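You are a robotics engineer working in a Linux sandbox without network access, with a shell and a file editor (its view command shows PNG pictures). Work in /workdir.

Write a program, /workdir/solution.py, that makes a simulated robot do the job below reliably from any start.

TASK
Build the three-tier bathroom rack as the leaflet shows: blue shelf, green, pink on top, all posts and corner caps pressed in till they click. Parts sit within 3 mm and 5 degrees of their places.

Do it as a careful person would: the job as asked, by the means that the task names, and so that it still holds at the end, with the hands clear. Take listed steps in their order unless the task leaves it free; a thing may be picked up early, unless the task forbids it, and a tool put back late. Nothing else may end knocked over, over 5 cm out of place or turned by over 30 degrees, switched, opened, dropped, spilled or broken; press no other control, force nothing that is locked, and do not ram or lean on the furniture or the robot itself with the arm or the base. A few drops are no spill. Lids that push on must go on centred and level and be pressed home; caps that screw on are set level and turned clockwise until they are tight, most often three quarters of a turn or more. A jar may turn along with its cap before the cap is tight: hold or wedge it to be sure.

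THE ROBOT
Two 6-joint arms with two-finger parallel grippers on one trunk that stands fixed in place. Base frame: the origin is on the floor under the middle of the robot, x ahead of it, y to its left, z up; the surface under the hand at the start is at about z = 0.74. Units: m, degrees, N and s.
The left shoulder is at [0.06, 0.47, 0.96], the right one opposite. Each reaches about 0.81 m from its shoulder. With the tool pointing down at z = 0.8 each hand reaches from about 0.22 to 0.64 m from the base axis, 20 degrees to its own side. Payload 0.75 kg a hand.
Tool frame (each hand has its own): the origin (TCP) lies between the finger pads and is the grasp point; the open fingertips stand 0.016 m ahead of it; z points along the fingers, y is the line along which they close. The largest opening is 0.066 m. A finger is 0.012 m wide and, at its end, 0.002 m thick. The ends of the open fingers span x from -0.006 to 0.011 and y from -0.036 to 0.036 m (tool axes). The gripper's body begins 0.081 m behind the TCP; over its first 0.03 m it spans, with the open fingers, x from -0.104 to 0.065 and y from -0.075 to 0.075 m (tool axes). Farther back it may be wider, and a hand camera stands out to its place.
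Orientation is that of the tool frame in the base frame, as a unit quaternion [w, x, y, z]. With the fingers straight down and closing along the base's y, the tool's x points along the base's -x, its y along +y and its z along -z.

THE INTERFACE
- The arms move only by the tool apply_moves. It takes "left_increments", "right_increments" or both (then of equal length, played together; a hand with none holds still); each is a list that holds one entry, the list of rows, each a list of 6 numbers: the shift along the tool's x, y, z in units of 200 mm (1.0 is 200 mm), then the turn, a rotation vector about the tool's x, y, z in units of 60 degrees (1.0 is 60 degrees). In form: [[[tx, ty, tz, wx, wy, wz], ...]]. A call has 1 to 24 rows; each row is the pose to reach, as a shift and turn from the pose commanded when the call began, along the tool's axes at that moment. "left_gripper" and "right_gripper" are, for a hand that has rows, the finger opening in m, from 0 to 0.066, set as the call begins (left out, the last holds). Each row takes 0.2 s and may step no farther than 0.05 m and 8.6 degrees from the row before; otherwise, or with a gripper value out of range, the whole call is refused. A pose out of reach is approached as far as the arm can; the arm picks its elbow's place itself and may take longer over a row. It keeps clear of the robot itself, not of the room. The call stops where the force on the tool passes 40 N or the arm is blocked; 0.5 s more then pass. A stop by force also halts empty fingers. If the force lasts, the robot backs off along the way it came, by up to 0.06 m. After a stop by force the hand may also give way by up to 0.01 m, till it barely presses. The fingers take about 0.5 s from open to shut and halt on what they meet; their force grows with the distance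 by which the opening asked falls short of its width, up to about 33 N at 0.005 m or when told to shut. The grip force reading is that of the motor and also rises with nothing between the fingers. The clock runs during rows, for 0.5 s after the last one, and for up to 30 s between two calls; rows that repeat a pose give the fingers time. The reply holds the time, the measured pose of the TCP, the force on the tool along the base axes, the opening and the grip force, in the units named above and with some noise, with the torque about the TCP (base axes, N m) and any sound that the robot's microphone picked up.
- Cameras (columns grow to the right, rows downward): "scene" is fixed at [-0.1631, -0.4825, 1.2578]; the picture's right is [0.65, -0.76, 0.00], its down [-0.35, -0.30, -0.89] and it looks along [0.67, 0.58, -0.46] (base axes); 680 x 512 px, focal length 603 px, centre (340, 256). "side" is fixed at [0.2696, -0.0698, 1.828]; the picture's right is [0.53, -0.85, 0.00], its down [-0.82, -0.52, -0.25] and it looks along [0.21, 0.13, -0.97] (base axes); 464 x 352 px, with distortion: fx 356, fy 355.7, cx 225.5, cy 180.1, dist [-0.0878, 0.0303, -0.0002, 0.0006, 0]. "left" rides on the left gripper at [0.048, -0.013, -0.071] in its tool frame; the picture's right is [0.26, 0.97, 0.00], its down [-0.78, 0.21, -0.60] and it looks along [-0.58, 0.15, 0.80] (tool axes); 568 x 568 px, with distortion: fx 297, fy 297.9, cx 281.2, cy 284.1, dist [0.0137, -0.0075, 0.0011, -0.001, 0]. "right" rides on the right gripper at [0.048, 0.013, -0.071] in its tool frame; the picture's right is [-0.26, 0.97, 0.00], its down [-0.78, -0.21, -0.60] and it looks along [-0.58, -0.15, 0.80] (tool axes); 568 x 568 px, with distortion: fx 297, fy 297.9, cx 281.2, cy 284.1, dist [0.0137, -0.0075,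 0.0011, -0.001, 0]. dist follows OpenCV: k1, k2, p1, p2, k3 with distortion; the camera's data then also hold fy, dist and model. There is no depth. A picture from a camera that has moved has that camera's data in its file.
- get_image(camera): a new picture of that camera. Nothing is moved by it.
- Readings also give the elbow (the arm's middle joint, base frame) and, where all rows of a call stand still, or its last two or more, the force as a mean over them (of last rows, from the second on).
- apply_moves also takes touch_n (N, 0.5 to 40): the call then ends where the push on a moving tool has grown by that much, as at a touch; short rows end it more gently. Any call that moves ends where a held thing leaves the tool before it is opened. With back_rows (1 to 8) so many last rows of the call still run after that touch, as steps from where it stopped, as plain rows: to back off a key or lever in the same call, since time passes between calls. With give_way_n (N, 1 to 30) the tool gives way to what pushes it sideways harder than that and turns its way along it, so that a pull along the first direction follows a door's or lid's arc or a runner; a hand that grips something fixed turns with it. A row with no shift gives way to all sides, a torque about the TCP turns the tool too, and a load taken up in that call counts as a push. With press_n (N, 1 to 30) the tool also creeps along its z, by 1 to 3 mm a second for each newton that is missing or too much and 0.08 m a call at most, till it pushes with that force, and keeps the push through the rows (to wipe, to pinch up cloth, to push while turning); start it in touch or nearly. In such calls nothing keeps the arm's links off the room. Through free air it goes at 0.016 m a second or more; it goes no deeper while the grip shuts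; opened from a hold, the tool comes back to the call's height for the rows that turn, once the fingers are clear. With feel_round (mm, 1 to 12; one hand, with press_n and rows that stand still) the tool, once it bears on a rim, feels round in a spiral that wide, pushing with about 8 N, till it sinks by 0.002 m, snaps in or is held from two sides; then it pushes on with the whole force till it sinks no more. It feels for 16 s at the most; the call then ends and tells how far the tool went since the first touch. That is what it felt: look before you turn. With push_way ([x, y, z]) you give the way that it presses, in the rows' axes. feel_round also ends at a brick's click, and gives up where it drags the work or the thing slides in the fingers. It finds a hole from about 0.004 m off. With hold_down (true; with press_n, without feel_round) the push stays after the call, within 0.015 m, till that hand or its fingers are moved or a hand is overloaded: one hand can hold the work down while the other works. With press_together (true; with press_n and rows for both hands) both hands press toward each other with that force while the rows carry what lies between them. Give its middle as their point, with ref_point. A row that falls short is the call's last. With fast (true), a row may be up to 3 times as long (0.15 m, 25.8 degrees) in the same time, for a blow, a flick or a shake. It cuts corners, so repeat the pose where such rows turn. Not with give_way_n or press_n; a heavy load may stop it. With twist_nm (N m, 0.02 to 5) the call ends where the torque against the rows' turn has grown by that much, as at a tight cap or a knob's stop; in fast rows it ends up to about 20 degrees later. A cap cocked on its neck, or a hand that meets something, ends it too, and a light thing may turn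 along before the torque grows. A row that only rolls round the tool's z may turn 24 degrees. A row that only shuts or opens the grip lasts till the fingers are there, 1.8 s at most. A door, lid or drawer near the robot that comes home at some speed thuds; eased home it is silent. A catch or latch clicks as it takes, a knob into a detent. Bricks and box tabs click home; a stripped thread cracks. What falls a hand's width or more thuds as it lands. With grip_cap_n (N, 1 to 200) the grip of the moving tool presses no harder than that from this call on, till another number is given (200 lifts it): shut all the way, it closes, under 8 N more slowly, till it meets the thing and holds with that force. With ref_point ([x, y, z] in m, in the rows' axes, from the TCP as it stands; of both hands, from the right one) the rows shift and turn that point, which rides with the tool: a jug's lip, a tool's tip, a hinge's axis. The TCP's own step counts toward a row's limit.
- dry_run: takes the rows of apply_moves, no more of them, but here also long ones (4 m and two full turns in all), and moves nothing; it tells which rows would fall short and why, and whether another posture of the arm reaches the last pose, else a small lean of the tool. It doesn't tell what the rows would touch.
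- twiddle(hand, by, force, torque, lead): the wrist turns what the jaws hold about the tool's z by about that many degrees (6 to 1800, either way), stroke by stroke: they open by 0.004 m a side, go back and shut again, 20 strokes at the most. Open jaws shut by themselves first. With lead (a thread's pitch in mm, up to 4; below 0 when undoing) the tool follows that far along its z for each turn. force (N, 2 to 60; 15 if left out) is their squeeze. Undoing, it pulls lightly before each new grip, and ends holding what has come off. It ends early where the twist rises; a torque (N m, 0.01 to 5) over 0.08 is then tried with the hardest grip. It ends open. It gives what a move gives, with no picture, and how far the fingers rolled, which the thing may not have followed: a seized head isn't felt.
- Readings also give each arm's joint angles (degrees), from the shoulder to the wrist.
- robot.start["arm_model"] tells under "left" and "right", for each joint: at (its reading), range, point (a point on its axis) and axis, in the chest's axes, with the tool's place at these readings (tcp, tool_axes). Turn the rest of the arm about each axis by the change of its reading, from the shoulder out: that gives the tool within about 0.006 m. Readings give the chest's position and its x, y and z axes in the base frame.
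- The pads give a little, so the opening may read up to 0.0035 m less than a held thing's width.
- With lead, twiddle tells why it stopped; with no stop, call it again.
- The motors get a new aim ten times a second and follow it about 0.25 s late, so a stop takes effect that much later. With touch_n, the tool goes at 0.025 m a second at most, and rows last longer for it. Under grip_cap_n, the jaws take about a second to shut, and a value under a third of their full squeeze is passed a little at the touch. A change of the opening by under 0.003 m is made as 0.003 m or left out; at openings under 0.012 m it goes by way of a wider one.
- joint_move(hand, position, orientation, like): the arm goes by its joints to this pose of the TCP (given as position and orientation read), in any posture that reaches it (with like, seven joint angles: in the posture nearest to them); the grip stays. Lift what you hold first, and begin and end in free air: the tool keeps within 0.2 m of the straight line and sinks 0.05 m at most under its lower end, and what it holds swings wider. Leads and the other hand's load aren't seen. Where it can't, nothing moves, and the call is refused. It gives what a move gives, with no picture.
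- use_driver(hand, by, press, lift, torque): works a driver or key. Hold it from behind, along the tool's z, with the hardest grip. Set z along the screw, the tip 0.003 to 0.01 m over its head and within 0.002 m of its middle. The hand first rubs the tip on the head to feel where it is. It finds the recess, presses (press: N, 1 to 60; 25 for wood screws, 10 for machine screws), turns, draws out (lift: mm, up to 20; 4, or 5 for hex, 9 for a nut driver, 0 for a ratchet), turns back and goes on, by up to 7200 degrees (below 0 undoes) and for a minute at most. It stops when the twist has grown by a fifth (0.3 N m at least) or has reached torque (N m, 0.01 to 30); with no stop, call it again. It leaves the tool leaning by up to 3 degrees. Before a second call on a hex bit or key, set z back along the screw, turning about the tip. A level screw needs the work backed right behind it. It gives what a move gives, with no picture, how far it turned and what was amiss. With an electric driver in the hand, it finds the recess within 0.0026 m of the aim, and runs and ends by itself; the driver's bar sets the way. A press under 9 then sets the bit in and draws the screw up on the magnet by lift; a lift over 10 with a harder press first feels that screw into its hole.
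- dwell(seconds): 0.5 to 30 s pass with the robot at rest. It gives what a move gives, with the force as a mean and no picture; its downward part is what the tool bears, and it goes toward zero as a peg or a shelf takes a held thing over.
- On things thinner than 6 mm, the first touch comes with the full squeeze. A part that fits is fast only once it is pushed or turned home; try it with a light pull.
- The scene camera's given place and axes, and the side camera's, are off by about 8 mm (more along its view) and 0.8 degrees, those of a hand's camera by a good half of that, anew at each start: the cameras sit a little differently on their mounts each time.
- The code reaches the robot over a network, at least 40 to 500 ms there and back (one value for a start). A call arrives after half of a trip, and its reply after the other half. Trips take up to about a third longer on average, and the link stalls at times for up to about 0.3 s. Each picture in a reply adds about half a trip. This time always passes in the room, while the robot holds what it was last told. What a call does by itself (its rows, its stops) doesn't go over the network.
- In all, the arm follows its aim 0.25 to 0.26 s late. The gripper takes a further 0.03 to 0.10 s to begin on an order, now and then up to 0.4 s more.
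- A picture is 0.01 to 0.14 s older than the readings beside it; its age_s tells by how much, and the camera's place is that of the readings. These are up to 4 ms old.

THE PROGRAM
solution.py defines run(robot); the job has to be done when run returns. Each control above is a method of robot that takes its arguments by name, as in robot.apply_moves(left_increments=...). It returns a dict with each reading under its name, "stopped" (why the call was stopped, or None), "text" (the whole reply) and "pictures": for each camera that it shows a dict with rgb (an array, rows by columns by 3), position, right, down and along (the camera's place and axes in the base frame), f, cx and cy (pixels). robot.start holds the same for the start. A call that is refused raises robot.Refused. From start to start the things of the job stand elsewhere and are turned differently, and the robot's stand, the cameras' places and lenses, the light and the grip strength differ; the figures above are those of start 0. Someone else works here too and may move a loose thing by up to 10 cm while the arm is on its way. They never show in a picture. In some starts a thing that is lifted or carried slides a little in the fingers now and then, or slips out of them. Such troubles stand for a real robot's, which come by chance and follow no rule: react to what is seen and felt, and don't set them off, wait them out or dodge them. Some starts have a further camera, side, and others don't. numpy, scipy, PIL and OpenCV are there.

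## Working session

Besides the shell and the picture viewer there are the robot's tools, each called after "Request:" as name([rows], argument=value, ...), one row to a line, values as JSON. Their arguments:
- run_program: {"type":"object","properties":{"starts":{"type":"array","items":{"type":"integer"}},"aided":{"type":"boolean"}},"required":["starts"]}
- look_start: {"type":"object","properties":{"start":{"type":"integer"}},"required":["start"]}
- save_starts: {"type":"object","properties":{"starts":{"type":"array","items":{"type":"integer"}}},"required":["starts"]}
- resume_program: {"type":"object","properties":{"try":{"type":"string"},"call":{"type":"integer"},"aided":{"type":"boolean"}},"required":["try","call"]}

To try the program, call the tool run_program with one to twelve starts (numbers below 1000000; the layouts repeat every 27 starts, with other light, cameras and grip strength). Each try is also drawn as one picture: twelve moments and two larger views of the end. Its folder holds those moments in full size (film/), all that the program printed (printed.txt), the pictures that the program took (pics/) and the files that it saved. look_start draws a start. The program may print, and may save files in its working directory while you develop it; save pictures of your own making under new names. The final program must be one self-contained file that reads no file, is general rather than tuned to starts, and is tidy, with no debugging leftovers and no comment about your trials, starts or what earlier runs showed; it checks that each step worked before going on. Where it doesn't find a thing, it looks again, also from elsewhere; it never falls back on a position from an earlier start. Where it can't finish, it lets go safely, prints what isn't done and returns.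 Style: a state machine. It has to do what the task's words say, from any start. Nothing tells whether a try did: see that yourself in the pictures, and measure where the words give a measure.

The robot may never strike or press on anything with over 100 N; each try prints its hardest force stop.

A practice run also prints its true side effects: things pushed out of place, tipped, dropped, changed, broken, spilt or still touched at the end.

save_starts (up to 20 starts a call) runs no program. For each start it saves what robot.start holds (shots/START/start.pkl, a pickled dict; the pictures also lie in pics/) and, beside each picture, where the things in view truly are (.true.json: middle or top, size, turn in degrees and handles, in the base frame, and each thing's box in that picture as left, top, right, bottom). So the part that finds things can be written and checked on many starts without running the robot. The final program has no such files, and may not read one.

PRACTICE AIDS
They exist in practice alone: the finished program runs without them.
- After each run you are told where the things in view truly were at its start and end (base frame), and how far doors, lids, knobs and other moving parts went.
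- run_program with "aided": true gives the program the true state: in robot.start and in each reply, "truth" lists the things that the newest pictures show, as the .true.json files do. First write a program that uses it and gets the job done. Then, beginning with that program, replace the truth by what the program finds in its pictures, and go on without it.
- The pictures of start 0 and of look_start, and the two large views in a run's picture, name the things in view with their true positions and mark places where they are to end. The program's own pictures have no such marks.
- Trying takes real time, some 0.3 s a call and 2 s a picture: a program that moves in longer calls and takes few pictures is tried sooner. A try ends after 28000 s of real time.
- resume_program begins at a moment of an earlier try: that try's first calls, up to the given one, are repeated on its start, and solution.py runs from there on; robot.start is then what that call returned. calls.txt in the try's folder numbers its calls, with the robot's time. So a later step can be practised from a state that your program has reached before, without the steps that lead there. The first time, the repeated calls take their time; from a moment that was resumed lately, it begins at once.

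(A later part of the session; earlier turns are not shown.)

Request:
run_program(starts=[0,6,8,15,18,24], aided=true)

```text
start 0: the program ran to its end; ended at 256 s after 99 calls; force stops 0; side effects: none; picture: runs/024_start0/film.png
truly, at the start (base frame, m): blue shelf middle [0.467, 0.086, 0.761], turned 83.0 degrees; green shelf middle [0.36, 0.454, 0.757], turned 83.0 degrees; pink shelf middle [0.581, 0.376, 0.757], turned 18.0 degrees; rack post middle [0.635, -0.145, 0.795], turned 78.0 degrees; rack post middle [0.624, -0.195, 0.795], turned 78.0 degrees; rack post middle [0.613, -0.246, 0.795], turned 78.0 degrees; rack post middle [0.602, -0.297, 0.795], turned 78.0 degrees; rack post middle [0.578, -0.132, 0.795], turned 78.0 degrees; rack post middle [0.567, -0.183, 0.795], turned 78.0 degrees; rack post middle [0.557, -0.234, 0.795], turned 78.0 degrees; rack post middle [0.546, -0.285, 0.795], turned 78.0 degrees; corner cap middle [0.318, -0.087, 0.751], turned 20.0 degrees; corner cap middle [0.318, -0.228, 0.751], turned 35.0 degrees; corner cap middle [0.355, -0.281, 0.751], turned 67.0 degrees; corner cap middle [0.314, 0.001, 0.751], turned -29.0 degrees; post stand middle [0.562, -0.209, 0.751], turned -102.0 degrees
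truly, at the end (base frame, m): blue shelf middle [0.467, 0.086, 0.761], turned 83.0 degrees; green shelf middle [0.36, 0.454, 0.757], turned 83.0 degrees; pink shelf middle [0.581, 0.376, 0.757], turned 18.0 degrees; rack post middle [0.635, -0.145, 0.795], turned 78.0 degrees; rack post middle [0.624, -0.195, 0.795], turned 78.0 degrees; rack post middle [0.613, -0.246, 0.795], turned 78.0 degrees; rack post middle [0.602, -0.297, 0.795], turned 78.0 degrees; rack post middle [0.578, -0.132, 0.795], turned 78.0 degrees; rack post middle [0.567, -0.183, 0.795], turned 78.0 degrees; rack post middle [0.557, -0.234, 0.795], turned 78.0 degrees; rack post middle [0.546, -0.285, 0.795], turned 78.0 degrees; corner cap middle [0.318, -0.087, 0.751], turned 20.0 degrees; corner cap middle [0.318, -0.228, 0.751], turned 35.0 degrees; corner cap middle [0.355, -0.281, 0.751], turned 67.0 degrees; corner cap middle [0.314, 0.001, 0.751], turned -29.0 degrees; short divider middle [0.485, -0.645, 0.783], turned -90.0 degrees
shelves 3 None
left 11 0.38294970892312713 [-0.3   0.09 -0.03 -2.15  0.33  3.69  0.   -0.14 -0.33  0.01 -0.19 -0.   -7.56  2.47  0.92  0.1  -0.17  0.09 -0.   -0.    0.73]
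right 11 0.40331227135342096 [ 0.62  0.36 -0.18 -1.01 -1.54 -1.47  0.   -0.1   0.11  0.44  0.29 -0.   -5.    0.11 -0.92 -0.42 -0.   -0.08  0.04 -0.17  2.53]
cal 63 171.1
sweep 99 254.9

start 6: the program ran to its end; ended at 228 s after 100 calls; force stops 0; side effects: none; picture: runs/024_start6/film.png
truly, at the start (base frame, m): blue shelf middle [0.446, 0.072, 0.761], turned -173.0 degrees; green shelf middle [0.374, 0.39, 0.757], turned -77.0 degrees; pink shelf middle [0.681, 0.442, 0.757], turned 126.0 degrees; rack post middle [0.592, -0.104, 0.795], turned 85.0 degrees; rack post middle [0.588, -0.155, 0.795], turned 85.0 degrees; rack post middle [0.584, -0.207, 0.795], turned 85.0 degrees; rack post middle [0.58, -0.259, 0.795], turned 85.0 degrees; rack post middle [0.534, -0.099, 0.795], turned 85.0 degrees; rack post middle [0.53, -0.151, 0.795], turned 85.0 degrees; rack post middle [0.526, -0.203, 0.795], turned 85.0 degrees; rack post middle [0.522, -0.255, 0.795], turned 85.0 degrees; corner cap middle [0.64, -0.031, 0.751], turned 118.0 degrees; corner cap middle [0.425, -0.257, 0.751], turned 176.0 degrees; corner cap middle [0.633, -0.131, 0.751], turned -156.0 degrees; corner cap middle [0.45, -0.305, 0.751], turned -160.0 degrees; post stand middle [0.528, -0.177, 0.751], turned -95.0 degrees
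truly, at the end (base frame, m): blue shelf middle [0.446, 0.072, 0.761], turned -173.0 degrees; green shelf middle [0.374, 0.39, 0.757], turned -77.0 degrees; pink shelf middle [0.681, 0.442, 0.757], turned 126.0 degrees; rack post middle [0.592, -0.104, 0.795], turned 85.0 degrees; rack post middle [0.588, -0.155, 0.795], turned 85.0 degrees; rack post middle [0.584, -0.207, 0.795], turned 85.0 degrees; rack post middle [0.58, -0.259, 0.795], turned 85.0 degrees; rack post middle [0.534, -0.099, 0.795], turned 85.0 degrees; rack post middle [0.53, -0.151, 0.795], turned 85.0 degrees; rack post middle [0.526, -0.203, 0.795], turned 85.0 degrees; rack post middle [0.522, -0.255, 0.795], turned 85.0 degrees; corner cap middle [0.64, -0.031, 0.751], turned 118.0 degrees; corner cap middle [0.425, -0.257, 0.751], turned 176.0 degrees; corner cap middle [0.633, -0.131, 0.751], turned -156.0 degrees; corner cap middle [0.45, -0.305, 0.751], turned -160.0 degrees; post stand middle [0.528, -0.177, 0.751], turned -95.0 degrees
shelves 5 None
left 11 0.6402040743983375 [-0.24 -0.2   0.18  0.77  2.05  1.23  0.   -0.02  0.14  0.46 -0.06  0.    5.26  0.21 -2.96 -0.21  0.22  0.01 -0.    0.   -0.31]
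right 11 0.5882619888357681 [ 2.41  0.37 -0.42 -6.08 -1.32 -3.41  0.    0.13  0.31  0.26  0.06  0.   -1.86 -3.49 -1.4   0.28  0.26 -0.05 -0.05  3.06  0.93]
cal 64 155.8
sweep 100 227.7

start 8: the program ran to its end; ended at 226 s after 102 calls; force stops 0; side effects: none; picture: runs/024_start8/film.png
truly, at the start (base frame, m): blue shelf middle [0.417, 0.197, 0.761], turned 151.0 degrees; green shelf middle [0.383, 0.44, 0.757], turned -101.0 degrees; pink shelf middle [0.632, 0.466, 0.757], turned 115.0 degrees; rack post middle [0.526, -0.012, 0.795], turned 90.0 degrees; rack post middle [0.526, -0.064, 0.795], turned 90.0 degrees; rack post middle [0.526, -0.116, 0.795], turned 90.0 degrees; rack post middle [0.526, -0.168, 0.795], turned 90.0 degrees; rack post middle [0.468, -0.012, 0.795], turned 90.0 degrees; rack post middle [0.468, -0.064, 0.795], turned 90.0 degrees; rack post middle [0.468, -0.116, 0.795], turned 90.0 degrees; rack post middle [0.468, -0.168, 0.795], turned 90.0 degrees; corner cap middle [0.342, -0.097, 0.751], turned 174.0 degrees; corner cap middle [0.312, -0.185, 0.751], turned -176.0 degrees; corner cap middle [0.581, -0.015, 0.751], turned -71.0 degrees; corner cap middle [0.577, -0.153, 0.751], turned -17.0 degrees; post stand middle [0.468, -0.09, 0.751], turned -90.0 degrees
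truly, at the end (base frame, m): blue shelf middle [0.417, 0.197, 0.761], turned 151.0 degrees; green shelf middle [0.383, 0.44, 0.757], turned -101.0 degrees; pink shelf middle [0.632, 0.466, 0.757], turned 115.0 degrees; rack post middle [0.526, -0.012, 0.795], turned 90.0 degrees; rack post middle [0.526, -0.064, 0.795], turned 90.0 degrees; rack post middle [0.526, -0.116, 0.795], turned 90.0 degrees; rack post middle [0.526, -0.168, 0.795], turned 90.0 degrees; rack post middle [0.468, -0.012, 0.795], turned 90.0 degrees; rack post middle [0.468, -0.064, 0.795], turned 90.0 degrees; rack post middle [0.468, -0.116, 0.795], turned 90.0 degrees; rack post middle [0.468, -0.168, 0.795], turned 90.0 degrees; corner cap middle [0.342, -0.097, 0.751], turned 174.0 degrees; corner cap middle [0.312, -0.185, 0.751], turned -176.0 degrees; corner cap middle [0.581, -0.015, 0.751], turned -71.0 degrees; corner cap middle [0.577, -0.153, 0.751], turned -17.0 degrees; short divider middle [0.485, -0.545, 0.783], turned -90.0 degrees
shelves 7 None
left 11 0.4770037285054124 [-0.1  -0.28 -0.07  1.75 -0.85 -0.94  0.    0.47  0.19 -0.22 -0.08 -0.    0.22 -6.75 -1.96  0.03 -0.01  0.07 -0.   -0.    0.62]
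right 11 0.4303796214265407 [-1.15  0.03  0.05  1.74  1.62  0.96  0.    0.16 -0.15  0.05 -0.03 -0.   -0.62  1.56 -0.72 -0.21 -0.4  -0.    0.03  1.42  1.25]
cal 67 159.2
sweep 102 226.1

start 15: the program crashed; ended at 156 s after 65 calls; force stops 1, the hardest at 40 N; side effects: none; picture: runs/024_start15/film.png
truly, at the start (base frame, m): blue shelf middle [0.392, 0.065, 0.761], turned -129.0 degrees; green shelf middle [0.353, 0.39, 0.757], turned -77.0 degrees; pink shelf middle [0.576, 0.423, 0.757], turned 87.0 degrees; rack post middle [0.501, -0.216, 0.795], turned 77.0 degrees; rack post middle [0.489, -0.267, 0.795], turned 77.0 degrees; rack post middle [0.477, -0.317, 0.795], turned 77.0 degrees; rack post middle [0.465, -0.368, 0.795], turned 77.0 degrees; rack post middle [0.444, -0.203, 0.795], turned 77.0 degrees; rack post middle [0.432, -0.253, 0.795], turned 77.0 degrees; rack post middle [0.42, -0.304, 0.795], turned 77.0 degrees; rack post middle [0.409, -0.355, 0.795], turned 77.0 degrees; corner cap middle [0.572, 0.047, 0.751], turned 103.0 degrees; corner cap middle [0.564, -0.167, 0.751], turned -177.0 degrees; corner cap middle [0.35, -0.173, 0.751], turned 100.0 degrees; corner cap middle [0.273, -0.271, 0.751], turned 109.0 degrees; post stand middle [0.426, -0.279, 0.751], turned -103.0 degrees
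truly, at the end (base frame, m): blue shelf middle [0.392, 0.065, 0.761], turned -129.0 degrees; green shelf middle [0.353, 0.39, 0.757], turned -77.0 degrees; pink shelf middle [0.576, 0.423, 0.757], turned 87.0 degrees; rack post middle [0.501, -0.216, 0.795], turned 77.0 degrees; rack post middle [0.489, -0.267, 0.795], turned 77.0 degrees; rack post middle [0.477, -0.317, 0.795], turned 77.0 degrees; rack post middle [0.465, -0.368, 0.795], turned 77.0 degrees; rack post middle [0.444, -0.203, 0.795], turned 77.0 degrees; rack post middle [0.432, -0.253, 0.795], turned 77.0 degrees; rack post middle [0.42, -0.304, 0.795], turned 77.0 degrees; rack post middle [0.409, -0.355, 0.795], turned 77.0 degrees; corner cap middle [0.572, 0.047, 0.751], turned 103.0 degrees; corner cap middle [0.564, -0.167, 0.751], turned -177.0 degrees; corner cap middle [0.35, -0.173, 0.751], turned 100.0 degrees; corner cap middle [0.273, -0.271, 0.751], turned 109.0 degrees; post stand middle [0.426, -0.279, 0.751], turned -103.0 degrees
.    0.37  0.22  0.01 -0.14 -0.    2.39  0.47  2.79 -0.17  0.38  0.05  0.   -0.    0.42]
right 11 0.45940864944302345 [-1.3  -0.05 -0.05  3.56  0.08 -0.14  0.   -0.16 -0.59  0.34 -0.45  0.    1.49  1.54 -2.77 -0.21  0.01 -0.01 -0.   -1.06  0.83]
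cal 63 148.1
   # 65 l t 155.5 rows 19 p [ 363.6  535.7 1069.8] F [5.1, 0.4, 1.5] w 0.066 0.0 {'left_gripper': 0.066} ['stops so far: 1, the hardest at 40 N', 'stopped in row 11 (left hand): the force on the tool passed its limit at 40 N (the readings are from after the stop); the commanded pose is now the measured one']
Traceback (most recent call last):
  File "solution.py", line 11, in run
    sw=E.sweep(TABLE_LOOKOUTS);dump_shots(sw,'sweep.pkl');print('sweep',robot.n,LOG[-2].get('time_s'))
  File "/tmp/_all_1000.py", line 1682, in sweep
    return [self.look_at(hands.left if y > 0 else hands.right, np.array([x, y, TABLE])) for x, y in points]
            ~~~~~~~~~~~~^^^^^^^^^^^^^^^^^^^^^^^^^^^^^^^^^^^^^^^^^^^^^^^^^^^^^^^^^^^^^^^
  File "/tmp/_all_1000.py", line 1641, in look_at
    self.hands.go(arm, min(options, key=lambda option: option[0])[1], None if arm.load else OPEN)
    ~~~~~~~~~~~~~^^^^^^^^^^^^^^^^^^^^^^^^^^^^^^^^^^^^^^^^^^^^^^^^^^^^^^^^^^^^^^^^^^^^^^^^^^^^^^^^
  File "/tmp/_all_1000.py", line 1319, in go
    if not self.travel(arm, q, opening):
           ~~~~~~~~~~~^^^^^^^^^^^^^^^^^
  File "/tmp/_all_1000.py", line 1305, in travel
    arm.swing(*route, opening=opening)
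    ~~~~~~~~~^^^^^^^^^^^^^^^^^^^^^^^^^
  File "/tmp/_all_1000.py", line 823, in swing
    self.follow(path, opening=opening)
    ~~~~~~~~~~~^^^^^^^^^^^^^^^^^^^^^^^
  File "/tmp/_all_1000.py", line 799, in follow
    self.play(commands + commands[-1:], opening)
    ~~~~~~~~~^^^^^^^^^^^^^^^^^^^^^^^^^^^^^^^^^^^
  File "/tmp/_all_1000.py", line 785, in play
    self.send([back @ self.chain.forward(q) for q in chunk], opening)
    ~~~~~~~~~^^^^^^^^^^^^^^^^^^^^^^^^^^^^^^^^^^^^^^^^^^^^^^^^^^^^^^^^
  File "/tmp/_all_1000.py", line 773, in send
    raise Trouble(f"the {self.side} arm was stopped: {reply['stopped'] or 'out of reach'}")
lib.Trouble: the left arm was stopped: stopped in row 11 (left hand): the force on the tool passed its limit at 40 N (the readings are from after the stop); the commanded pose is now the measured one

start 18: the program ran to its end; ended at 244 s after 104 calls; force stops 0; side effects: none; picture: runs/024_start18/film.png
truly, at the start (base frame, m): blue shelf middle [0.54, 0.24, 0.761], turned 171.0 degrees; green shelf middle [0.426, 0.578, 0.757], turned -89.0 degrees; pink shelf middle [0.656, 0.535, 0.757], turned -103.0 degrees; rack post middle [0.501, 0.034, 0.795], turned 104.0 degrees; rack post middle [0.513, -0.016, 0.795], turned 104.0 degrees; rack post middle [0.525, -0.067, 0.795], turned 104.0 degrees; rack post middle [0.538, -0.117, 0.795], turned 104.0 degrees; rack post middle [0.444, 0.021, 0.795], turned 104.0 degrees; rack post middle [0.457, -0.03, 0.795], turned 104.0 degrees; rack post middle [0.469, -0.08, 0.795], turned 104.0 degrees; rack post middle [0.481, -0.131, 0.795], turned 104.0 degrees; corner cap middle [0.526, 0.106, 0.751], turned 33.0 degrees; corner cap middle [0.444, -0.212, 0.751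], turned -101.0 degrees; corner cap middle [0.622, -0.02, 0.751], turned 89.0 degrees; corner cap middle [0.365, 0.177, 0.751], turned 134.0 degrees; post stand middle [0.463, -0.055, 0.751], turned -76.0 degrees
truly, at the end (base frame, m): blue shelf middle [0.54, 0.24, 0.761], turned 171.0 degrees; green shelf middle [0.426, 0.578, 0.757], turned -89.0 degrees; pink shelf middle [0.656, 0.535, 0.757], turned -103.0 degrees; rack post middle [0.501, 0.034, 0.795], turned 104.0 degrees; rack post middle [0.513, -0.016, 0.795], turned 104.0 degrees; rack post middle [0.525, -0.067, 0.795], turned 104.0 degrees; rack post middle [0.538, -0.117, 0.795], turned 104.0 degrees; rack post middle [0.444, 0.021, 0.795], turned 104.0 degrees; rack post middle [0.457, -0.03, 0.795], turned 104.0 degrees; rack post middle [0.469, -0.08, 0.795], turned 104.0 degrees; rack post middle [0.481, -0.131, 0.795], turned 104.0 degrees; corner cap middle [0.526, 0.106, 0.751], turned 33.0 degrees; corner cap middle [0.444, -0.212, 0.751], turned -101.0 degrees; corner cap middle [0.622, -0.02, 0.751], turned 89.0 degrees; corner cap middle [0.365, 0.177, 0.751], turned 134.0 degrees; short divider middle [0.485, -0.495, 0.783], turned -90.0 degrees
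shelves 5 None
left 11 0.43625620841926244 [-0.41 -0.01  0.49 -0.27 -2.09 -0.25  0.   -0.11 -0.62 -0.01 -0.33 -0.    9.52  2.4  -5.12 -0.09 -0.29 -0.09  0.    0.    1.54]
right 11 0.356837426622377 [-0.9  -0.04 -0.06  1.82  0.49  0.32  0.   -0.   -0.11  0.11 -0.08  0.   -1.23  2.93 -5.57 -0.07 -0.13 -0.03  0.03 -1.23  1.11]
cal 67 170.0
sweep 104 244.0

start 24: the program crashed; ended at 94 s after 41 calls; force stops 0; side effects: none; picture: runs/024_start24/film.png
truly, at the start (base frame, m): blue shelf middle [0.474, 0.181, 0.761], turned -174.0 degrees; green shelf middle [0.358, 0.394, 0.757], turned -93.0 degrees; pink shelf middle [0.552, 0.52, 0.757], turned -70.0 degrees; rack post middle [0.554, -0.094, 0.795], turned 77.0 degrees; rack post middle [0.543, -0.145, 0.795], turned 77.0 degrees; rack post middle [0.531, -0.195, 0.795], turned 77.0 degrees; rack post middle [0.52, -0.246, 0.795], turned 77.0 degrees; rack post middle [0.497, -0.081, 0.795], turned 77.0 degrees; rack post middle [0.486, -0.132, 0.795], turned 77.0 degrees; rack post middle [0.475, -0.183, 0.795], turned 77.0 degrees; rack post middle [0.463, -0.233, 0.795], turned 77.0 degrees; corner cap middle [0.646, 0.033, 0.751], turned 38.0 degrees; corner cap middle [0.618, -0.191, 0.751], turned 175.0 degrees; corner cap middle [0.301, -0.013, 0.751], turned -10.0 degrees; corner cap middle [0.439, -0.322, 0.751], turned -59.0 degrees; post stand middle [0.48, -0.157, 0.751], turned -103.0 degrees
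truly, at the end (base frame, m): blue shelf middle [0.474, 0.181, 0.761], turned -174.0 degrees; green shelf middle [0.358, 0.394, 0.757], turned -93.0 degrees; pink shelf middle [0.552, 0.52, 0.757], turned -70.0 degrees; rack post middle [0.554, -0.094, 0.795], turned 77.0 degrees; rack post middle [0.543, -0.145, 0.795], turned 77.0 degrees; rack post middle [0.531, -0.195, 0.795], turned 77.0 degrees; rack post middle [0.52, -0.246, 0.795], turned 77.0 degrees; rack post middle [0.497, -0.081, 0.795], turned 77.0 degrees; rack post middle [0.486, -0.132, 0.795], turned 77.0 degrees; rack post middle [0.475, -0.183, 0.795], turned 77.0 degrees; rack post middle [0.463, -0.233, 0.795], turned 77.0 degrees; corner cap middle [0.646, 0.033, 0.751], turned 38.0 degrees; corner cap middle [0.618, -0.191, 0.751], turned 175.0 degrees; corner cap middle [0.301, -0.013, 0.751], turned -10.0 degrees; corner cap middle [0.439, -0.322, 0.751], turned -59.0 degrees; post stand middle [0.48, -0.157, 0.751], turned -103.0 degrees
shelves 3 None
left 11 0.4679575469790409 [ 0.14 -0.23  0.15  2.64 -0.49  3.4   0.    0.18  0.22  0.1   0.23 -0.    4.44 -3.1   0.58  0.18 -0.25  0.13 -0.   -0.    0.7 ]
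Traceback (most recent call last):
  File "solution.py", line 8, in run
    shots=E.calibrate();print('cal',robot.n,LOG[-2].get('time_s'))
  File "/tmp/_all_1000.py", line 1666, in calibrate
    shots.append(self.look_at(arm, shelves[colour][:3, 3], (0.14, farthest), choices=1))
                 ~~~~~~~~~~~~^^^^^^^^^^^^^^^^^^^^^^^^^^^^^^^^^^^^^^^^^^^^^^^^^^^^^^^^^^
  File "/tmp/_all_1000.py", line 1640, in look_at
    raise Trouble(f'the {arm.side} camera cannot be brought to see a place')
lib.Trouble: the right camera cannot be brought to see a place
```

```bash
cd /workdir; wc -l src/*.py dev/*.py; cat src/00_header.py src/10_geometry.py src/20_parts.py
```

```text
    17 src/00_header.py
   100 src/10_geometry.py
    90 src/20_parts.py
   341 src/30_vision.py
    85 src/40_chain.py
    41 src/45_hand.py
   207 src/50_arm.py
    66 src/55_calibration.py
   165 src/60_space.py
    99 src/65_grips.py
    54 src/70_scene.py
   344 src/75_hands.py
    75 src/80_eyes.py
    32 dev/base0.py
    72 dev/base1.py
    20 dev/colstat.py
     7 dev/crop.py
    20 dev/errfit.py
    42 dev/errfit2.py
   112 dev/exp.py
    12 dev/fing.py
    38 dev/fing2.py
    30 dev/fitshelf.py
    35 dev/kin0.py
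    27 dev/lay.py
    27 dev/lib.py
    28 dev/meas.py
    12 dev/mont.py
    17 dev/summ.py
    21 dev/t_cal.py
    22 dev/t_cal2.py
     7 dev/t_dbg.py
    44 dev/t_grips.py
    19 dev/t_hand.py
    20 dev/t_hyst.py
    15 dev/t_hyst2.py
    28 dev/t_pin.py
     8 dev/t_tmp.py
    11 dev/tau.py
   108 dev/vis0.py
  2518 total
"""Build the three-tier bathroom rack with two arms.

The hand cameras find the parts, and pictures of the shelves calibrate both
arms. The left hand does all the fitting, pointing straight down. The right
hand fetches the posts and caps and hands them over.
"""
import re
from copy import copy
from dataclasses import dataclass
from functools import cached_property
from itertools import product

import cv2
import numpy as np
from scipy.spatial.transform import Rotation


# ---------------------------------------------------------------- geometry
# Poses are 4x4 matrices. Lengths are in metres, angles in radians.

MM = 0.001
DEG = np.pi / 180
X, Y, Z = np.eye(3)


def norm(v):
    return float(np.linalg.norm(v))


def unit(v):
    v = np.asarray(v, float)
    return v / np.maximum(np.linalg.norm(v, axis=-1, keepdims=True), 1e-12)


def skew(v):
    return np.array([[0, -v[2], v[1]], [v[2], 0, -v[0]], [-v[1], v[0], 0]])


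def turn(w):
    """Rotation matrix of a rotation vector."""
    a = norm(w)
    if a < 1e-12:
        return np.eye(3)
    k = skew(np.asarray(w) / a)
    return np.eye(3) + np.sin(a) * k + (1 - np.cos(a)) * (k @ k)


def turn_vector(R):
    return Rotation.from_matrix(R).as_rotvec()


def turn_between(a, b):
    """The shortest rotation that takes direction a to direction b."""
    c = np.cross(unit(a), unit(b))
    angle = np.arctan2(norm(c), unit(a) @ unit(b))
    return turn((unit(c) if norm(c) > 1e-9 else frame_along(a)[:, 0]) * angle)


def angle_between(a, b):
    return float(np.arccos(np.clip(unit(a) @ unit(b), -1, 1)))


def frame_along(z, x=None):
    """Axes with the given z, and x as near to the given x as may be."""
    z = unit(z)
    if x is None:
        x = X if abs(z[0]) < 0.8 else Y
    y = unit(np.cross(z, x))
    return np.column_stack([np.cross(y, z), y, z])


def pose(R=None, p=(0, 0, 0)):
    T = np.eye(4)
    if R is not None:
        T[:3, :3] = R
    T[:3, 3] = p
    return T


def inverse(T):
    return pose(T[:3, :3].T, -T[:3, :3].T @ T[:3, 3])


def carry(T, P):
    return np.asarray(P) @ T[:3, :3].T + T[:3, 3]


def shifted(T, d):
    return pose(T[:3, :3], T[:3, 3] + d)


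def nudged(T, x):
    """T shifted by x[:3] and turned about its own origin by x[3:]."""
    return pose(turn(x[3:]) @ T[:3, :3], T[:3, 3] + x[:3])


def gap(A, B):
    """The nudge that takes pose B to pose A."""
    return np.r_[A[:3, 3] - B[:3, 3], turn_vector(A[:3, :3] @ B[:3, :3].T)]


def flat_pose(x, y, z, yaw):
    return pose(turn(Z * yaw), (x, y, z))


def heading(v):
    return float(np.arctan2(v[1], v[0]))


def level(angle):
    return np.array([np.cos(angle), np.sin(angle), 0.0])


def wrapped(angle, period=2 * np.pi):
    return (angle + period / 2) % period - period / 2


# ------------------------------------------------------------------- parts
# A shelf's frame lies in the middle of its top, x along its length.
# A pin is a post or a cap. Its frame lies in the shoulder that comes to rest
# on the shelf, and its z points away from the peg.

TABLE = 0.74
COLOURS = ('blue', 'green', 'pink')
SHELF_HALF = np.array([105.4, 70.5]) * MM
SHELF_WALL = 3.5 * MM
SHELF_FLOOR = 29.85 * MM
SHELF_HEIGHT = {'blue': 42 * MM, 'green': 34 * MM, 'pink': 34 * MM}
HOLES = np.array([[94, 59, 0], [-94, 59, 0], [-94, -59, 0], [94, -59, 0]]) * MM
TIER = 100 * MM
PEG = 14 * MM
STAND_HALF = np.array([100, 80]) * MM
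STAND_TOP = TABLE + 22 * MM


def rings(*profile, centre=(0, 0, 0), count=48):
    """Points of a solid of revolution, from (height, radius) pairs in mm."""
    round_ = np.array([level(a) for a in np.arange(count) * 2 * np.pi / count])
    return np.vstack([(round_ * r + Z * z) * MM for z, r in profile]) + centre


@dataclass(frozen=True, eq=False)
class PinKind:
    name: str
    radius: float
    body: float
    top: float
    pieces: tuple


LOWER_PEG = rings((-14, 4.5), (-12.5, 6), (0, 6))
POST = PinKind('post', 9 * MM, 66 * MM, 80 * MM, (
    LOWER_PEG, rings((0, 9), (66, 9)), rings((66, 6), (78.5, 6), (80, 4.5))))
CAP = PinKind('cap', 11 * MM, 18 * MM, 18 * MM, (
    LOWER_PEG, rings((0, 11), (10, 11), (14, 9.8), (17, 7), (18, 4))))
TIER_PINS = (POST, POST, CAP)
POST_ENDS_SWAPPED = pose(turn(X * np.pi), POST.body * Z)


def shelf_hull(colour):
    """Points whose convex hull is the shelf's."""
    depth = SHELF_HEIGHT[colour] / MM
    return np.vstack([rings((0, 11.4), (-32, 10.8), (-depth, 8), centre=hole, count=16)
                      for hole in HOLES])


def shelf_edges():
    """Points on the edges that a shelf shows from above.

    For each: place, direction, the side on which the plastic is lit, and the
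    width of the narrowest feature beside it.
    """
    edges = []

    def line(a, b, side, width, count):
        a, b = np.array(a, float), np.array(b, float)
        for t in (np.arange(count) + 0.5) / count:
            edges.append((a + (b - a) * t, unit(b - a), side, width))

    def arc(centre, radius, middle, half, side, width, count):
        for a in middle + half * ((2 * np.arange(count) + 1) / count - 1):
            edges.append((centre + radius * level(a), level(a + np.pi / 2), side * level(a), width))

    (long_, wide), wall, floor = SHELF_HALF / MM, SHELF_WALL / MM, -SHELF_FLOOR / MM
    for s in (1, -1):
        line((-90, s * wide, 0), (90, s * wide, 0), -s * Y, 30, 40)
        line((s * long_, -55, 0), (s * long_, 55, 0), -s * X, 30, 25)
        line((-82, s * (wide - wall), 0), (82, s * (wide - wall), 0), s * Y, 12, 30)
        line((s * (long_ - wall), -47, 0), (s * (long_ - wall), 47, 0), s * X, 12, 18)
    for hole in HOLES / MM:
        outward = heading(np.sign(hole))
        arc(hole, 11.4, outward, 0.8, -1, 30, 6)
        arc(hole, 10.8, outward + np.pi, 1.5, -1, 12, 10)
        arc(hole - 0.7 * Z, 6.1, 0, np.pi, 1, 12, 20)
    for x in np.arange(-9, 10) * 9.585:
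        for y0, y1 in ((-59.2, -26.6), (-20.1, 20.1), (26.6, 59.2)):
            for s in (1, -1):
                line((x + s * 1.37, y0 + 2, floor), (x + s * 1.37, y1 - 2, floor), s * X, 4, 3)
            line((x - 1, y0, floor), (x + 1, y0, floor), -Y, 4, 1)
            line((x - 1, y1, floor), (x + 1, y1, floor), Y, 4, 1)
    place, direction, side, width = map(np.array, zip(*edges))
    return place * MM, direction, side, width * MM


SHELF_EDGES = shelf_edges()
```

```bash
cd /workdir; cat src/30_vision.py
```

```text
# ------------------------------------------------------------------ vision

WOOD = np.array([0.25, -0.51])      # log(red / green), log(blue / green)
TINT = {'blue': (-1, 0, 1.25), 'green': (-1, 1.45, -0.2), 'pink': (0.5, -1.2, 1.15)}


def ramp(x, low, high):
    return np.clip((x - low) / (high - low), 0, 1)


def chroma(rgb):
    logs = np.log(np.maximum(rgb, 0) + 3)
    return logs[..., 0] - logs[..., 1], logs[..., 2] - logs[..., 1]


def white_balance(rgb):
    """Gains that give the table in this picture its usual colour and brightness."""
    soft = cv2.GaussianBlur(np.asarray(rgb, np.float32), (0, 0), 1.5)
    a, b = chroma(soft)
    wood = (a > 0.1) & (b < -0.33) & (soft[..., 0] > 45)
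    if wood.mean() < 0.03:
        return np.ones(3, np.float32)
    return (90 * np.exp([WOOD[0], 0, WOOD[1]]) / np.median(soft[wood], 0)).astype(np.float32)


def sample(image, uv):
    uv = np.asarray(uv, np.float32)
    return cv2.remap(image, uv[..., 0], uv[..., 1], cv2.INTER_CUBIC, borderMode=cv2.BORDER_REPLICATE)


class Shot:
    """A hand camera's picture, with the arm's joints as it was taken."""

    def __init__(self, arm, picture):
        self.arm, self.q, self.opening = arm, arm.q.copy(), arm.opening
        self.rgb = np.asarray(picture['rgb'], np.float32) * arm.gains
        self.focal = np.array([picture['f'], picture.get('fy', picture['f'])], float)
        self.centre = np.array([picture['cx'], picture['cy']], float)
        self.dist = np.asarray(picture.get('dist', np.zeros(5)), float)
        self.relocate()

    def relocate(self):
        """Take the camera's place from the arm's calibration as it stands."""
        self.tool = self.arm.pose_at(self.q)
        self.eye = self.tool @ self.arm.mount

    def project(self, P):
        """Pixels of points given in the camera's frame."""
        depth = np.maximum(P[..., 2], 1e-3)
        x, y = np.clip(P[..., 0] / depth, -1.7, 1.7), np.clip(P[..., 1] / depth, -1.7, 1.7)
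        k1, k2, p1, p2, k3 = self.dist
        r = x * x + y * y
        g = 1 + r * (k1 + r * (k2 + r * k3))
        return np.stack([x * g + 2 * p1 * x * y + p2 * (r + 2 * x * x),
                         y * g + p1 * (r + 2 * y * y) + 2 * p2 * x * y], -1) * self.focal + self.centre

    def pixels(self, P):
        """Pixels of points given in the base frame."""
        return self.project(carry(inverse(self.eye), P))

    def on_plane(self, uv, height):
        """Where these pixels' rays meet a level plane; far off if they don't."""
        K = np.array([[self.focal[0], 0, self.centre[0]], [0, self.focal[1], self.centre[1]], [0, 0, 1]])
        flat = cv2.undistortPoints(np.asarray(uv, float).reshape(-1, 1, 2), K, self.dist)[:, 0]
        rays = np.c_[flat, np.ones(len(flat))] @ self.eye[:3, :3].T
        return self.eye[:3, 3] + rays * ((height - self.eye[2, 3]) / np.minimum(rays[:, 2], -0.05))[:, None]

    def lookup(self, image, uv):
        """The image's values at these pixels, and zero outside it."""
        ij = np.rint(uv).astype(int)
        size = np.array(image.shape[1::-1])
        inside = ((ij >= 0) & (ij < size)).all(-1)
        ij = np.clip(ij, 0, size - 1)
        return image[ij[..., 1], ij[..., 0]] * inside

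    @cached_property
    def free(self):
        """The pixels that the hand's own fingers leave free."""
        hidden = np.zeros(self.rgb.shape[:2], np.uint8)
        for piece in finger_outlines(self.opening):
            P = carry(inverse(self.arm.mount), piece)
            uv = P[:, :2] / np.maximum(P[:, 2:], 2 * MM) * self.focal + self.centre
            cv2.fillConvexPoly(hidden, cv2.convexHull(np.rint(uv).astype(np.int32)), 1)
        hidden[[0, -1]] = hidden[:, [0, -1]] = 1
        margin = 4 if self.arm.calibrated else 20
        return cv2.distanceTransform(1 - hidden, cv2.DIST_L2, 3) > margin

    def without(self, pieces, hidden=None):
        """A copy in which the pixels behind these convex pieces, or this mask, don't count."""
        hidden = np.zeros(self.rgb.shape[:2], np.uint8) if hidden is None else hidden
        for piece in pieces:
            if carry(inverse(self.eye), piece)[:, 2].min() > 0.01:
                cv2.fillConvexPoly(hidden, cv2.convexHull(np.rint(self.pixels(piece)).astype(np.int32)), 1)
        other = copy(self)
        other.free = self.free & (cv2.dilate(hidden, np.ones((9, 9), np.uint8)) == 0)
        return other

    @cached_property
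    def soft(self):
        return cv2.GaussianBlur(self.rgb, (0, 0), 1.0)

    @cached_property
    def hues(self):
        return chroma(self.soft)

    @cached_property
    def greyness(self):
        """How much each pixel looks like white or grey plastic."""
        a, b = self.hues
        return (ramp(b, -0.42, -0.27) * ramp(b, 0.3, 0.18) * ramp(np.abs(a), 0.32, 0.2)).astype(np.float32)

    def coloured(self, colour):
        """The pixels that have this shelf's colour."""
        a, b = self.hues
        hue = {'blue': (a < -0.25) & (b > 0.14), 'green': (a < -0.2) & (b < -0.13),
               'pink': (a > 0.2) & (b > -0.17)}[colour]
        return hue & (self.soft.max(2) > 28)


@dataclass
class Marks:
    """Points of a model, each with the picture edge that it should lie on."""
    points: np.ndarray
    targets: np.ndarray
    normals: np.ndarray
    weights: np.ndarray


@dataclass
class Fit:
    pose: np.ndarray
    information: np.ndarray
    hits: float
    count: int

    @property
    def share(self):
        """The part of the model's visible edges that the pictures bear out."""
        return self.hits / max(self.count, 1)


def belief(shift, spin, axes=np.eye(3)):
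    """Information matrix from standard deviations along and about some axes."""
    H = np.zeros((6, 6))
    for k, spread in ((0, shift), (3, spin)):
        H[k:k + 3, k:k + 3] = axes @ np.diag(1 / (np.ones(3) * spread) ** 2) @ axes.T
    return H


def fit(shots, measure, start, prior, reaches, expected=None):
    """Move a model till it lies on the pictures' edges.

    measure(shot, model pose in the camera, reach) gives the marks; prior says
    how firmly the model is held to the expected pose.
    """
    T, expected = start, start if expected is None else expected
    for reach in reaches:
        found = [(shot, measure(shot, inverse(shot.eye) @ T, reach)) for shot in shots]
        found = [(shot, marks) for shot, marks in found if marks is not None]
        if not found:
            return Fit(T, prior, 0, 0)
        for _ in range(3):
            H, pull, hits = np.zeros((6, 6)), prior @ gap(expected, T), 0
            for shot, marks in found:
                P = carry(inverse(shot.eye) @ T, marks.points)
                error = ((marks.targets - shot.project(P)) * marks.normals).sum(1)
                across = marks.normals * shot.focal / P[:, 2:]
                slope = np.c_[across, -(across * P[:, :2]).sum(1) / P[:, 2]] @ shot.eye[:3, :3].T
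                rows = np.c_[slope, np.cross(marks.points @ T[:3, :3].T, slope)]
                weights = marks.weights / (1 + (4 * error / reach) ** 2)
                H += (rows * weights[:, None]).T @ rows
                pull += rows.T @ (weights * error)
                hits += marks.weights[np.abs(error) < 0.4 * reach].sum()
            T = nudged(T, np.linalg.solve(H + prior, pull))
    return Fit(T, H, hits, sum(len(marks.points) for _, marks in found))


def profiles(image, uv, normals, steps):
    """The image's values across each edge, averaged a little along it."""
    line = uv[:, None] + normals[:, None] * steps[None, :, None]
    along = np.c_[-normals[:, 1], normals[:, 0]][:, None]
    return sum(sample(image, line + k * along) for k in (-1, 0, 1)) / 3


def best_peaks(slopes, merit, steps, reach):
    """For each profile, where its best rise lies and how good it is."""
    peak = (slopes[:, 1:-1] >= slopes[:, 2:]) & (slopes[:, 1:-1] > slopes[:, :-2])
    merit = np.where(peak, np.maximum(merit[:, 1:-1], 0), 0)
    rows, best = np.arange(len(slopes)), (merit * np.exp(-0.5 * (steps[1:-1] / reach) ** 2)).argmax(1)
    a, b, c = (slopes[rows, best + k] for k in range(3))
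    fine = 0.25 * np.clip((a - c) / np.minimum(a - 2 * b + c, -1e-6), -1, 1)
    return steps[best + 1] + fine, merit[rows, best]


def shelf_marks(colour):
    """Measures the rim, holes and floor slots of a shelf."""
    channels = {}

    def measure(shot, T, reach):
        if shot not in channels:
            channels[shot] = cv2.GaussianBlur(shot.rgb @ np.float32(TINT[colour]), (0, 0), 0.6)
        place, direction, side, width = SHELF_EDGES
        P, eye = carry(T, place), inverse(T)[:3, 3]
        uv = shot.project(P)
        tangent = unit(shot.project(carry(T, place + direction * 1e-4)) - uv)
        normals = np.c_[-tangent[:, 1], tangent[:, 0]]
        scale = ((shot.project(carry(T, place + side * 1e-4)) - uv) * normals).sum(1) / 1e-4
        normals *= np.sign(scale)[:, None]
        seen = (P[:, 2] > 0.02) & shot.lookup(shot.free, uv) & (eye[2] > 0.02)
        seen &= np.abs(scale) * width > min(0.9 * reach, 6)
        at_top = place + (eye - place) * (place[:, 2] / (place[:, 2] - eye[2]))[:, None]
        open_floor = (np.abs(at_top[:, :2]) < SHELF_HALF - 6 * MM).all(1)
        for hole, t in product(HOLES, (0, 0.5, 1)):
            open_floor &= np.linalg.norm((place + (at_top - place) * t - hole)[:, :2], axis=1) > 14 * MM
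        seen &= open_floor | (place[:, 2] > -5 * MM)
        # Where a wall's outside shows as a narrow strip, its foot would be taken for the rim.
        strip = ((uv - shot.project(carry(T, place - 0.032 * Z + 0.6 * MM * side))) * normals).sum(1)
        seen &= (width < 20 * MM) | (strip < 0.5) | (strip > 2 * reach + 2)
        if seen.sum() < 20:
            return None
        steps = np.arange(-reach - 1, reach + 1.01, 0.5)
        values = profiles(channels[shot], uv[seen], normals[seen], steps)
        slopes = values[:, 2:] - values[:, :-2]
        offset, strength = best_peaks(slopes, slopes, steps[1:-1], reach)
        weights = np.clip(strength / max(np.percentile(strength, 70), 3), 0, 1)
        return Marks(place[seen], uv[seen] + normals[seen] * offset[:, None], normals[seen], weights)

    return measure


def silhouette(shot, T, pieces, spacing=2.0):
    """Points on the outline of convex pieces, with the normals pointing in."""
    hulls = []
    for piece in pieces:
        uv = shot.project(carry(T, piece))
        order = cv2.convexHull(uv.astype(np.float32), returnPoints=False)[:, 0]
        sides = np.roll(uv[order], -1, 0) - uv[order]
        hulls.append((piece[order], uv[order], np.linalg.norm(sides, axis=1), unit(sides[:, ::-1] * [-1, 1])))
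    points, normals = [], []
    for n, (corners, _, lengths, inward) in enumerate(hulls):
        ends = np.cumsum(lengths)
        marks = np.arange(0, ends[-1], spacing)
        k = np.searchsorted(ends, marks, 'right')
        t = (1 - (ends[k] - marks) / lengths[k])[:, None]
        P = corners[k] * (1 - t) + np.roll(corners, -1, 0)[k] * t
        outside = shot.project(carry(T, P)) - 1.5 * inward[k]
        bare = np.ones(len(P), bool)
        for _, uv, _, other in hulls[:n] + hulls[n + 1:]:
            bare &= (outside @ other.T - (uv * other).sum(1)).min(1) < -0.5
        points.append(P[bare])
        normals.append(inward[k][bare])
    return np.vstack(points), np.vstack(normals)


def pin_marks(kind):
    """Measures the outline of a post or cap."""

    def measure(shot, T, reach):
        if T[2, 3] < 0.02:
            return None
        points, normals = silhouette(shot, T, kind.pieces)
        P = carry(T, points)
        uv = shot.project(P)
        seen = (P[:, 2] > 0.02) & shot.lookup(shot.free, uv)
        if seen.sum() < 10:
            return None
        points, normals, uv = points[seen], normals[seen], uv[seen]
        steps = np.arange(-reach - 3, reach + 3.01, 0.5)
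        values = profiles(shot.rgb, uv, normals, steps)
        grey = profiles(shot.greyness, uv, normals, steps)
        slopes = np.linalg.norm(values[:, 6:-4] - values[:, 4:-6], axis=2)
        inner, outer = grey[:, 10:], grey[:, :-10]
        merit = np.sqrt(slopes) * inner * (1 - 0.6 * outer)
        offset, strength = best_peaks(slopes, merit, steps[5:-5], reach)
        return Marks(points, uv + normals * offset[:, None], normals, ramp(strength, 0.8, 2.6))

    return measure


def hull_marks(points, blob):
    """Lays the convex hull of a model's points round a blob of pixels."""
    normals = np.array([level(a)[:2] for a in np.arange(40) * np.pi / 20])
    rim = cv2.convexHull(cv2.findNonZero(blob.astype(np.uint8)))[:, 0].astype(float)
    targets = rim[(rim @ normals.T).argmax(0)] + 0.5 * normals

    def measure(shot, T, reach):
        uv = shot.project(carry(T, points))
        outmost = (uv @ normals.T).argmax(0)
        cut_off = ~shot.lookup(shot.free, uv[outmost]) | ~shot.lookup(shot.free, targets + 4 * normals)
        too_small = ((targets - uv[outmost]) * normals).sum(1) > 0
        return Marks(points[outmost], targets, normals, 1.0 * (too_small | ~cut_off))

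    return measure


def blobs(mask, gap_=0, least=20):
    """The mask's connected patches, largest first, with gaps this wide bridged."""
    mask = cv2.morphologyEx(mask.astype(np.uint8), cv2.MORPH_OPEN, np.ones((2, 2), np.uint8), anchor=(0, 0))
    joined = cv2.dilate(mask, np.ones((gap_ + 1, gap_ + 1), np.uint8))
    _, labels, stats, _ = cv2.connectedComponentsWithStats(joined)
    areas = stats[1:, cv2.CC_STAT_AREA]
    return [(labels == k + 1) & (mask > 0) for k in np.argsort(-areas)[:40] if areas[k] >= least]


def blob_middle(shot, blob, height):
    """The middle and the area of a blob, laid on a level plane."""
    rim = shot.on_plane(cv2.convexHull(cv2.findNonZero(blob.astype(np.uint8)))[:, 0], height)
    return (rim.min(0) + rim.max(0)) / 2, cv2.contourArea(rim[:, :2].astype(np.float32))


def refine_shelf(shot, colour, start, prior):
    measure = shelf_marks(colour)
    return max((fit([shot], measure, start, prior, reaches) for reaches in ((4, 3, 2, 2), (10, 7, 5, 3, 2, 2))),
               key=lambda found: found.hits)


def good_shelf(found, hits=70):
    return found is not None and found.share > 0.5 and found.hits > hits


def find_shelf(shot, colour, height):
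    """Look for a level shelf whose top is at about this height."""
    doubt = 1 if shot.arm.calibrated else 6
    prior = belief((0.1, 0.1, doubt * 2 * MM), (doubt * 0.5 * DEG, doubt * 0.5 * DEG, 1))
    best = None
    for blob in blobs(shot.coloured(colour) & shot.free, 6, 300)[:3]:
        middle, area = blob_middle(shot, blob, height - 0.01)
        if not 0.008 < area < 0.07:
            continue
        measure = hull_marks(shelf_hull(colour), blob)
        guesses = [fit([shot], measure, flat_pose(*middle[:2], height, yaw), prior, (200, 80, 40, 20, 10, 6))
                   for yaw in np.arange(4) * np.pi / 4]
        for guess in sorted(guesses, key=lambda g: -g.hits)[:2]:
            found = refine_shelf(shot, colour, guess.pose, belief(0.01, 3 * DEG))
            if best is None or found.hits > best.hits:
                best = found
        if good_shelf(best):
            return best
    return None
```

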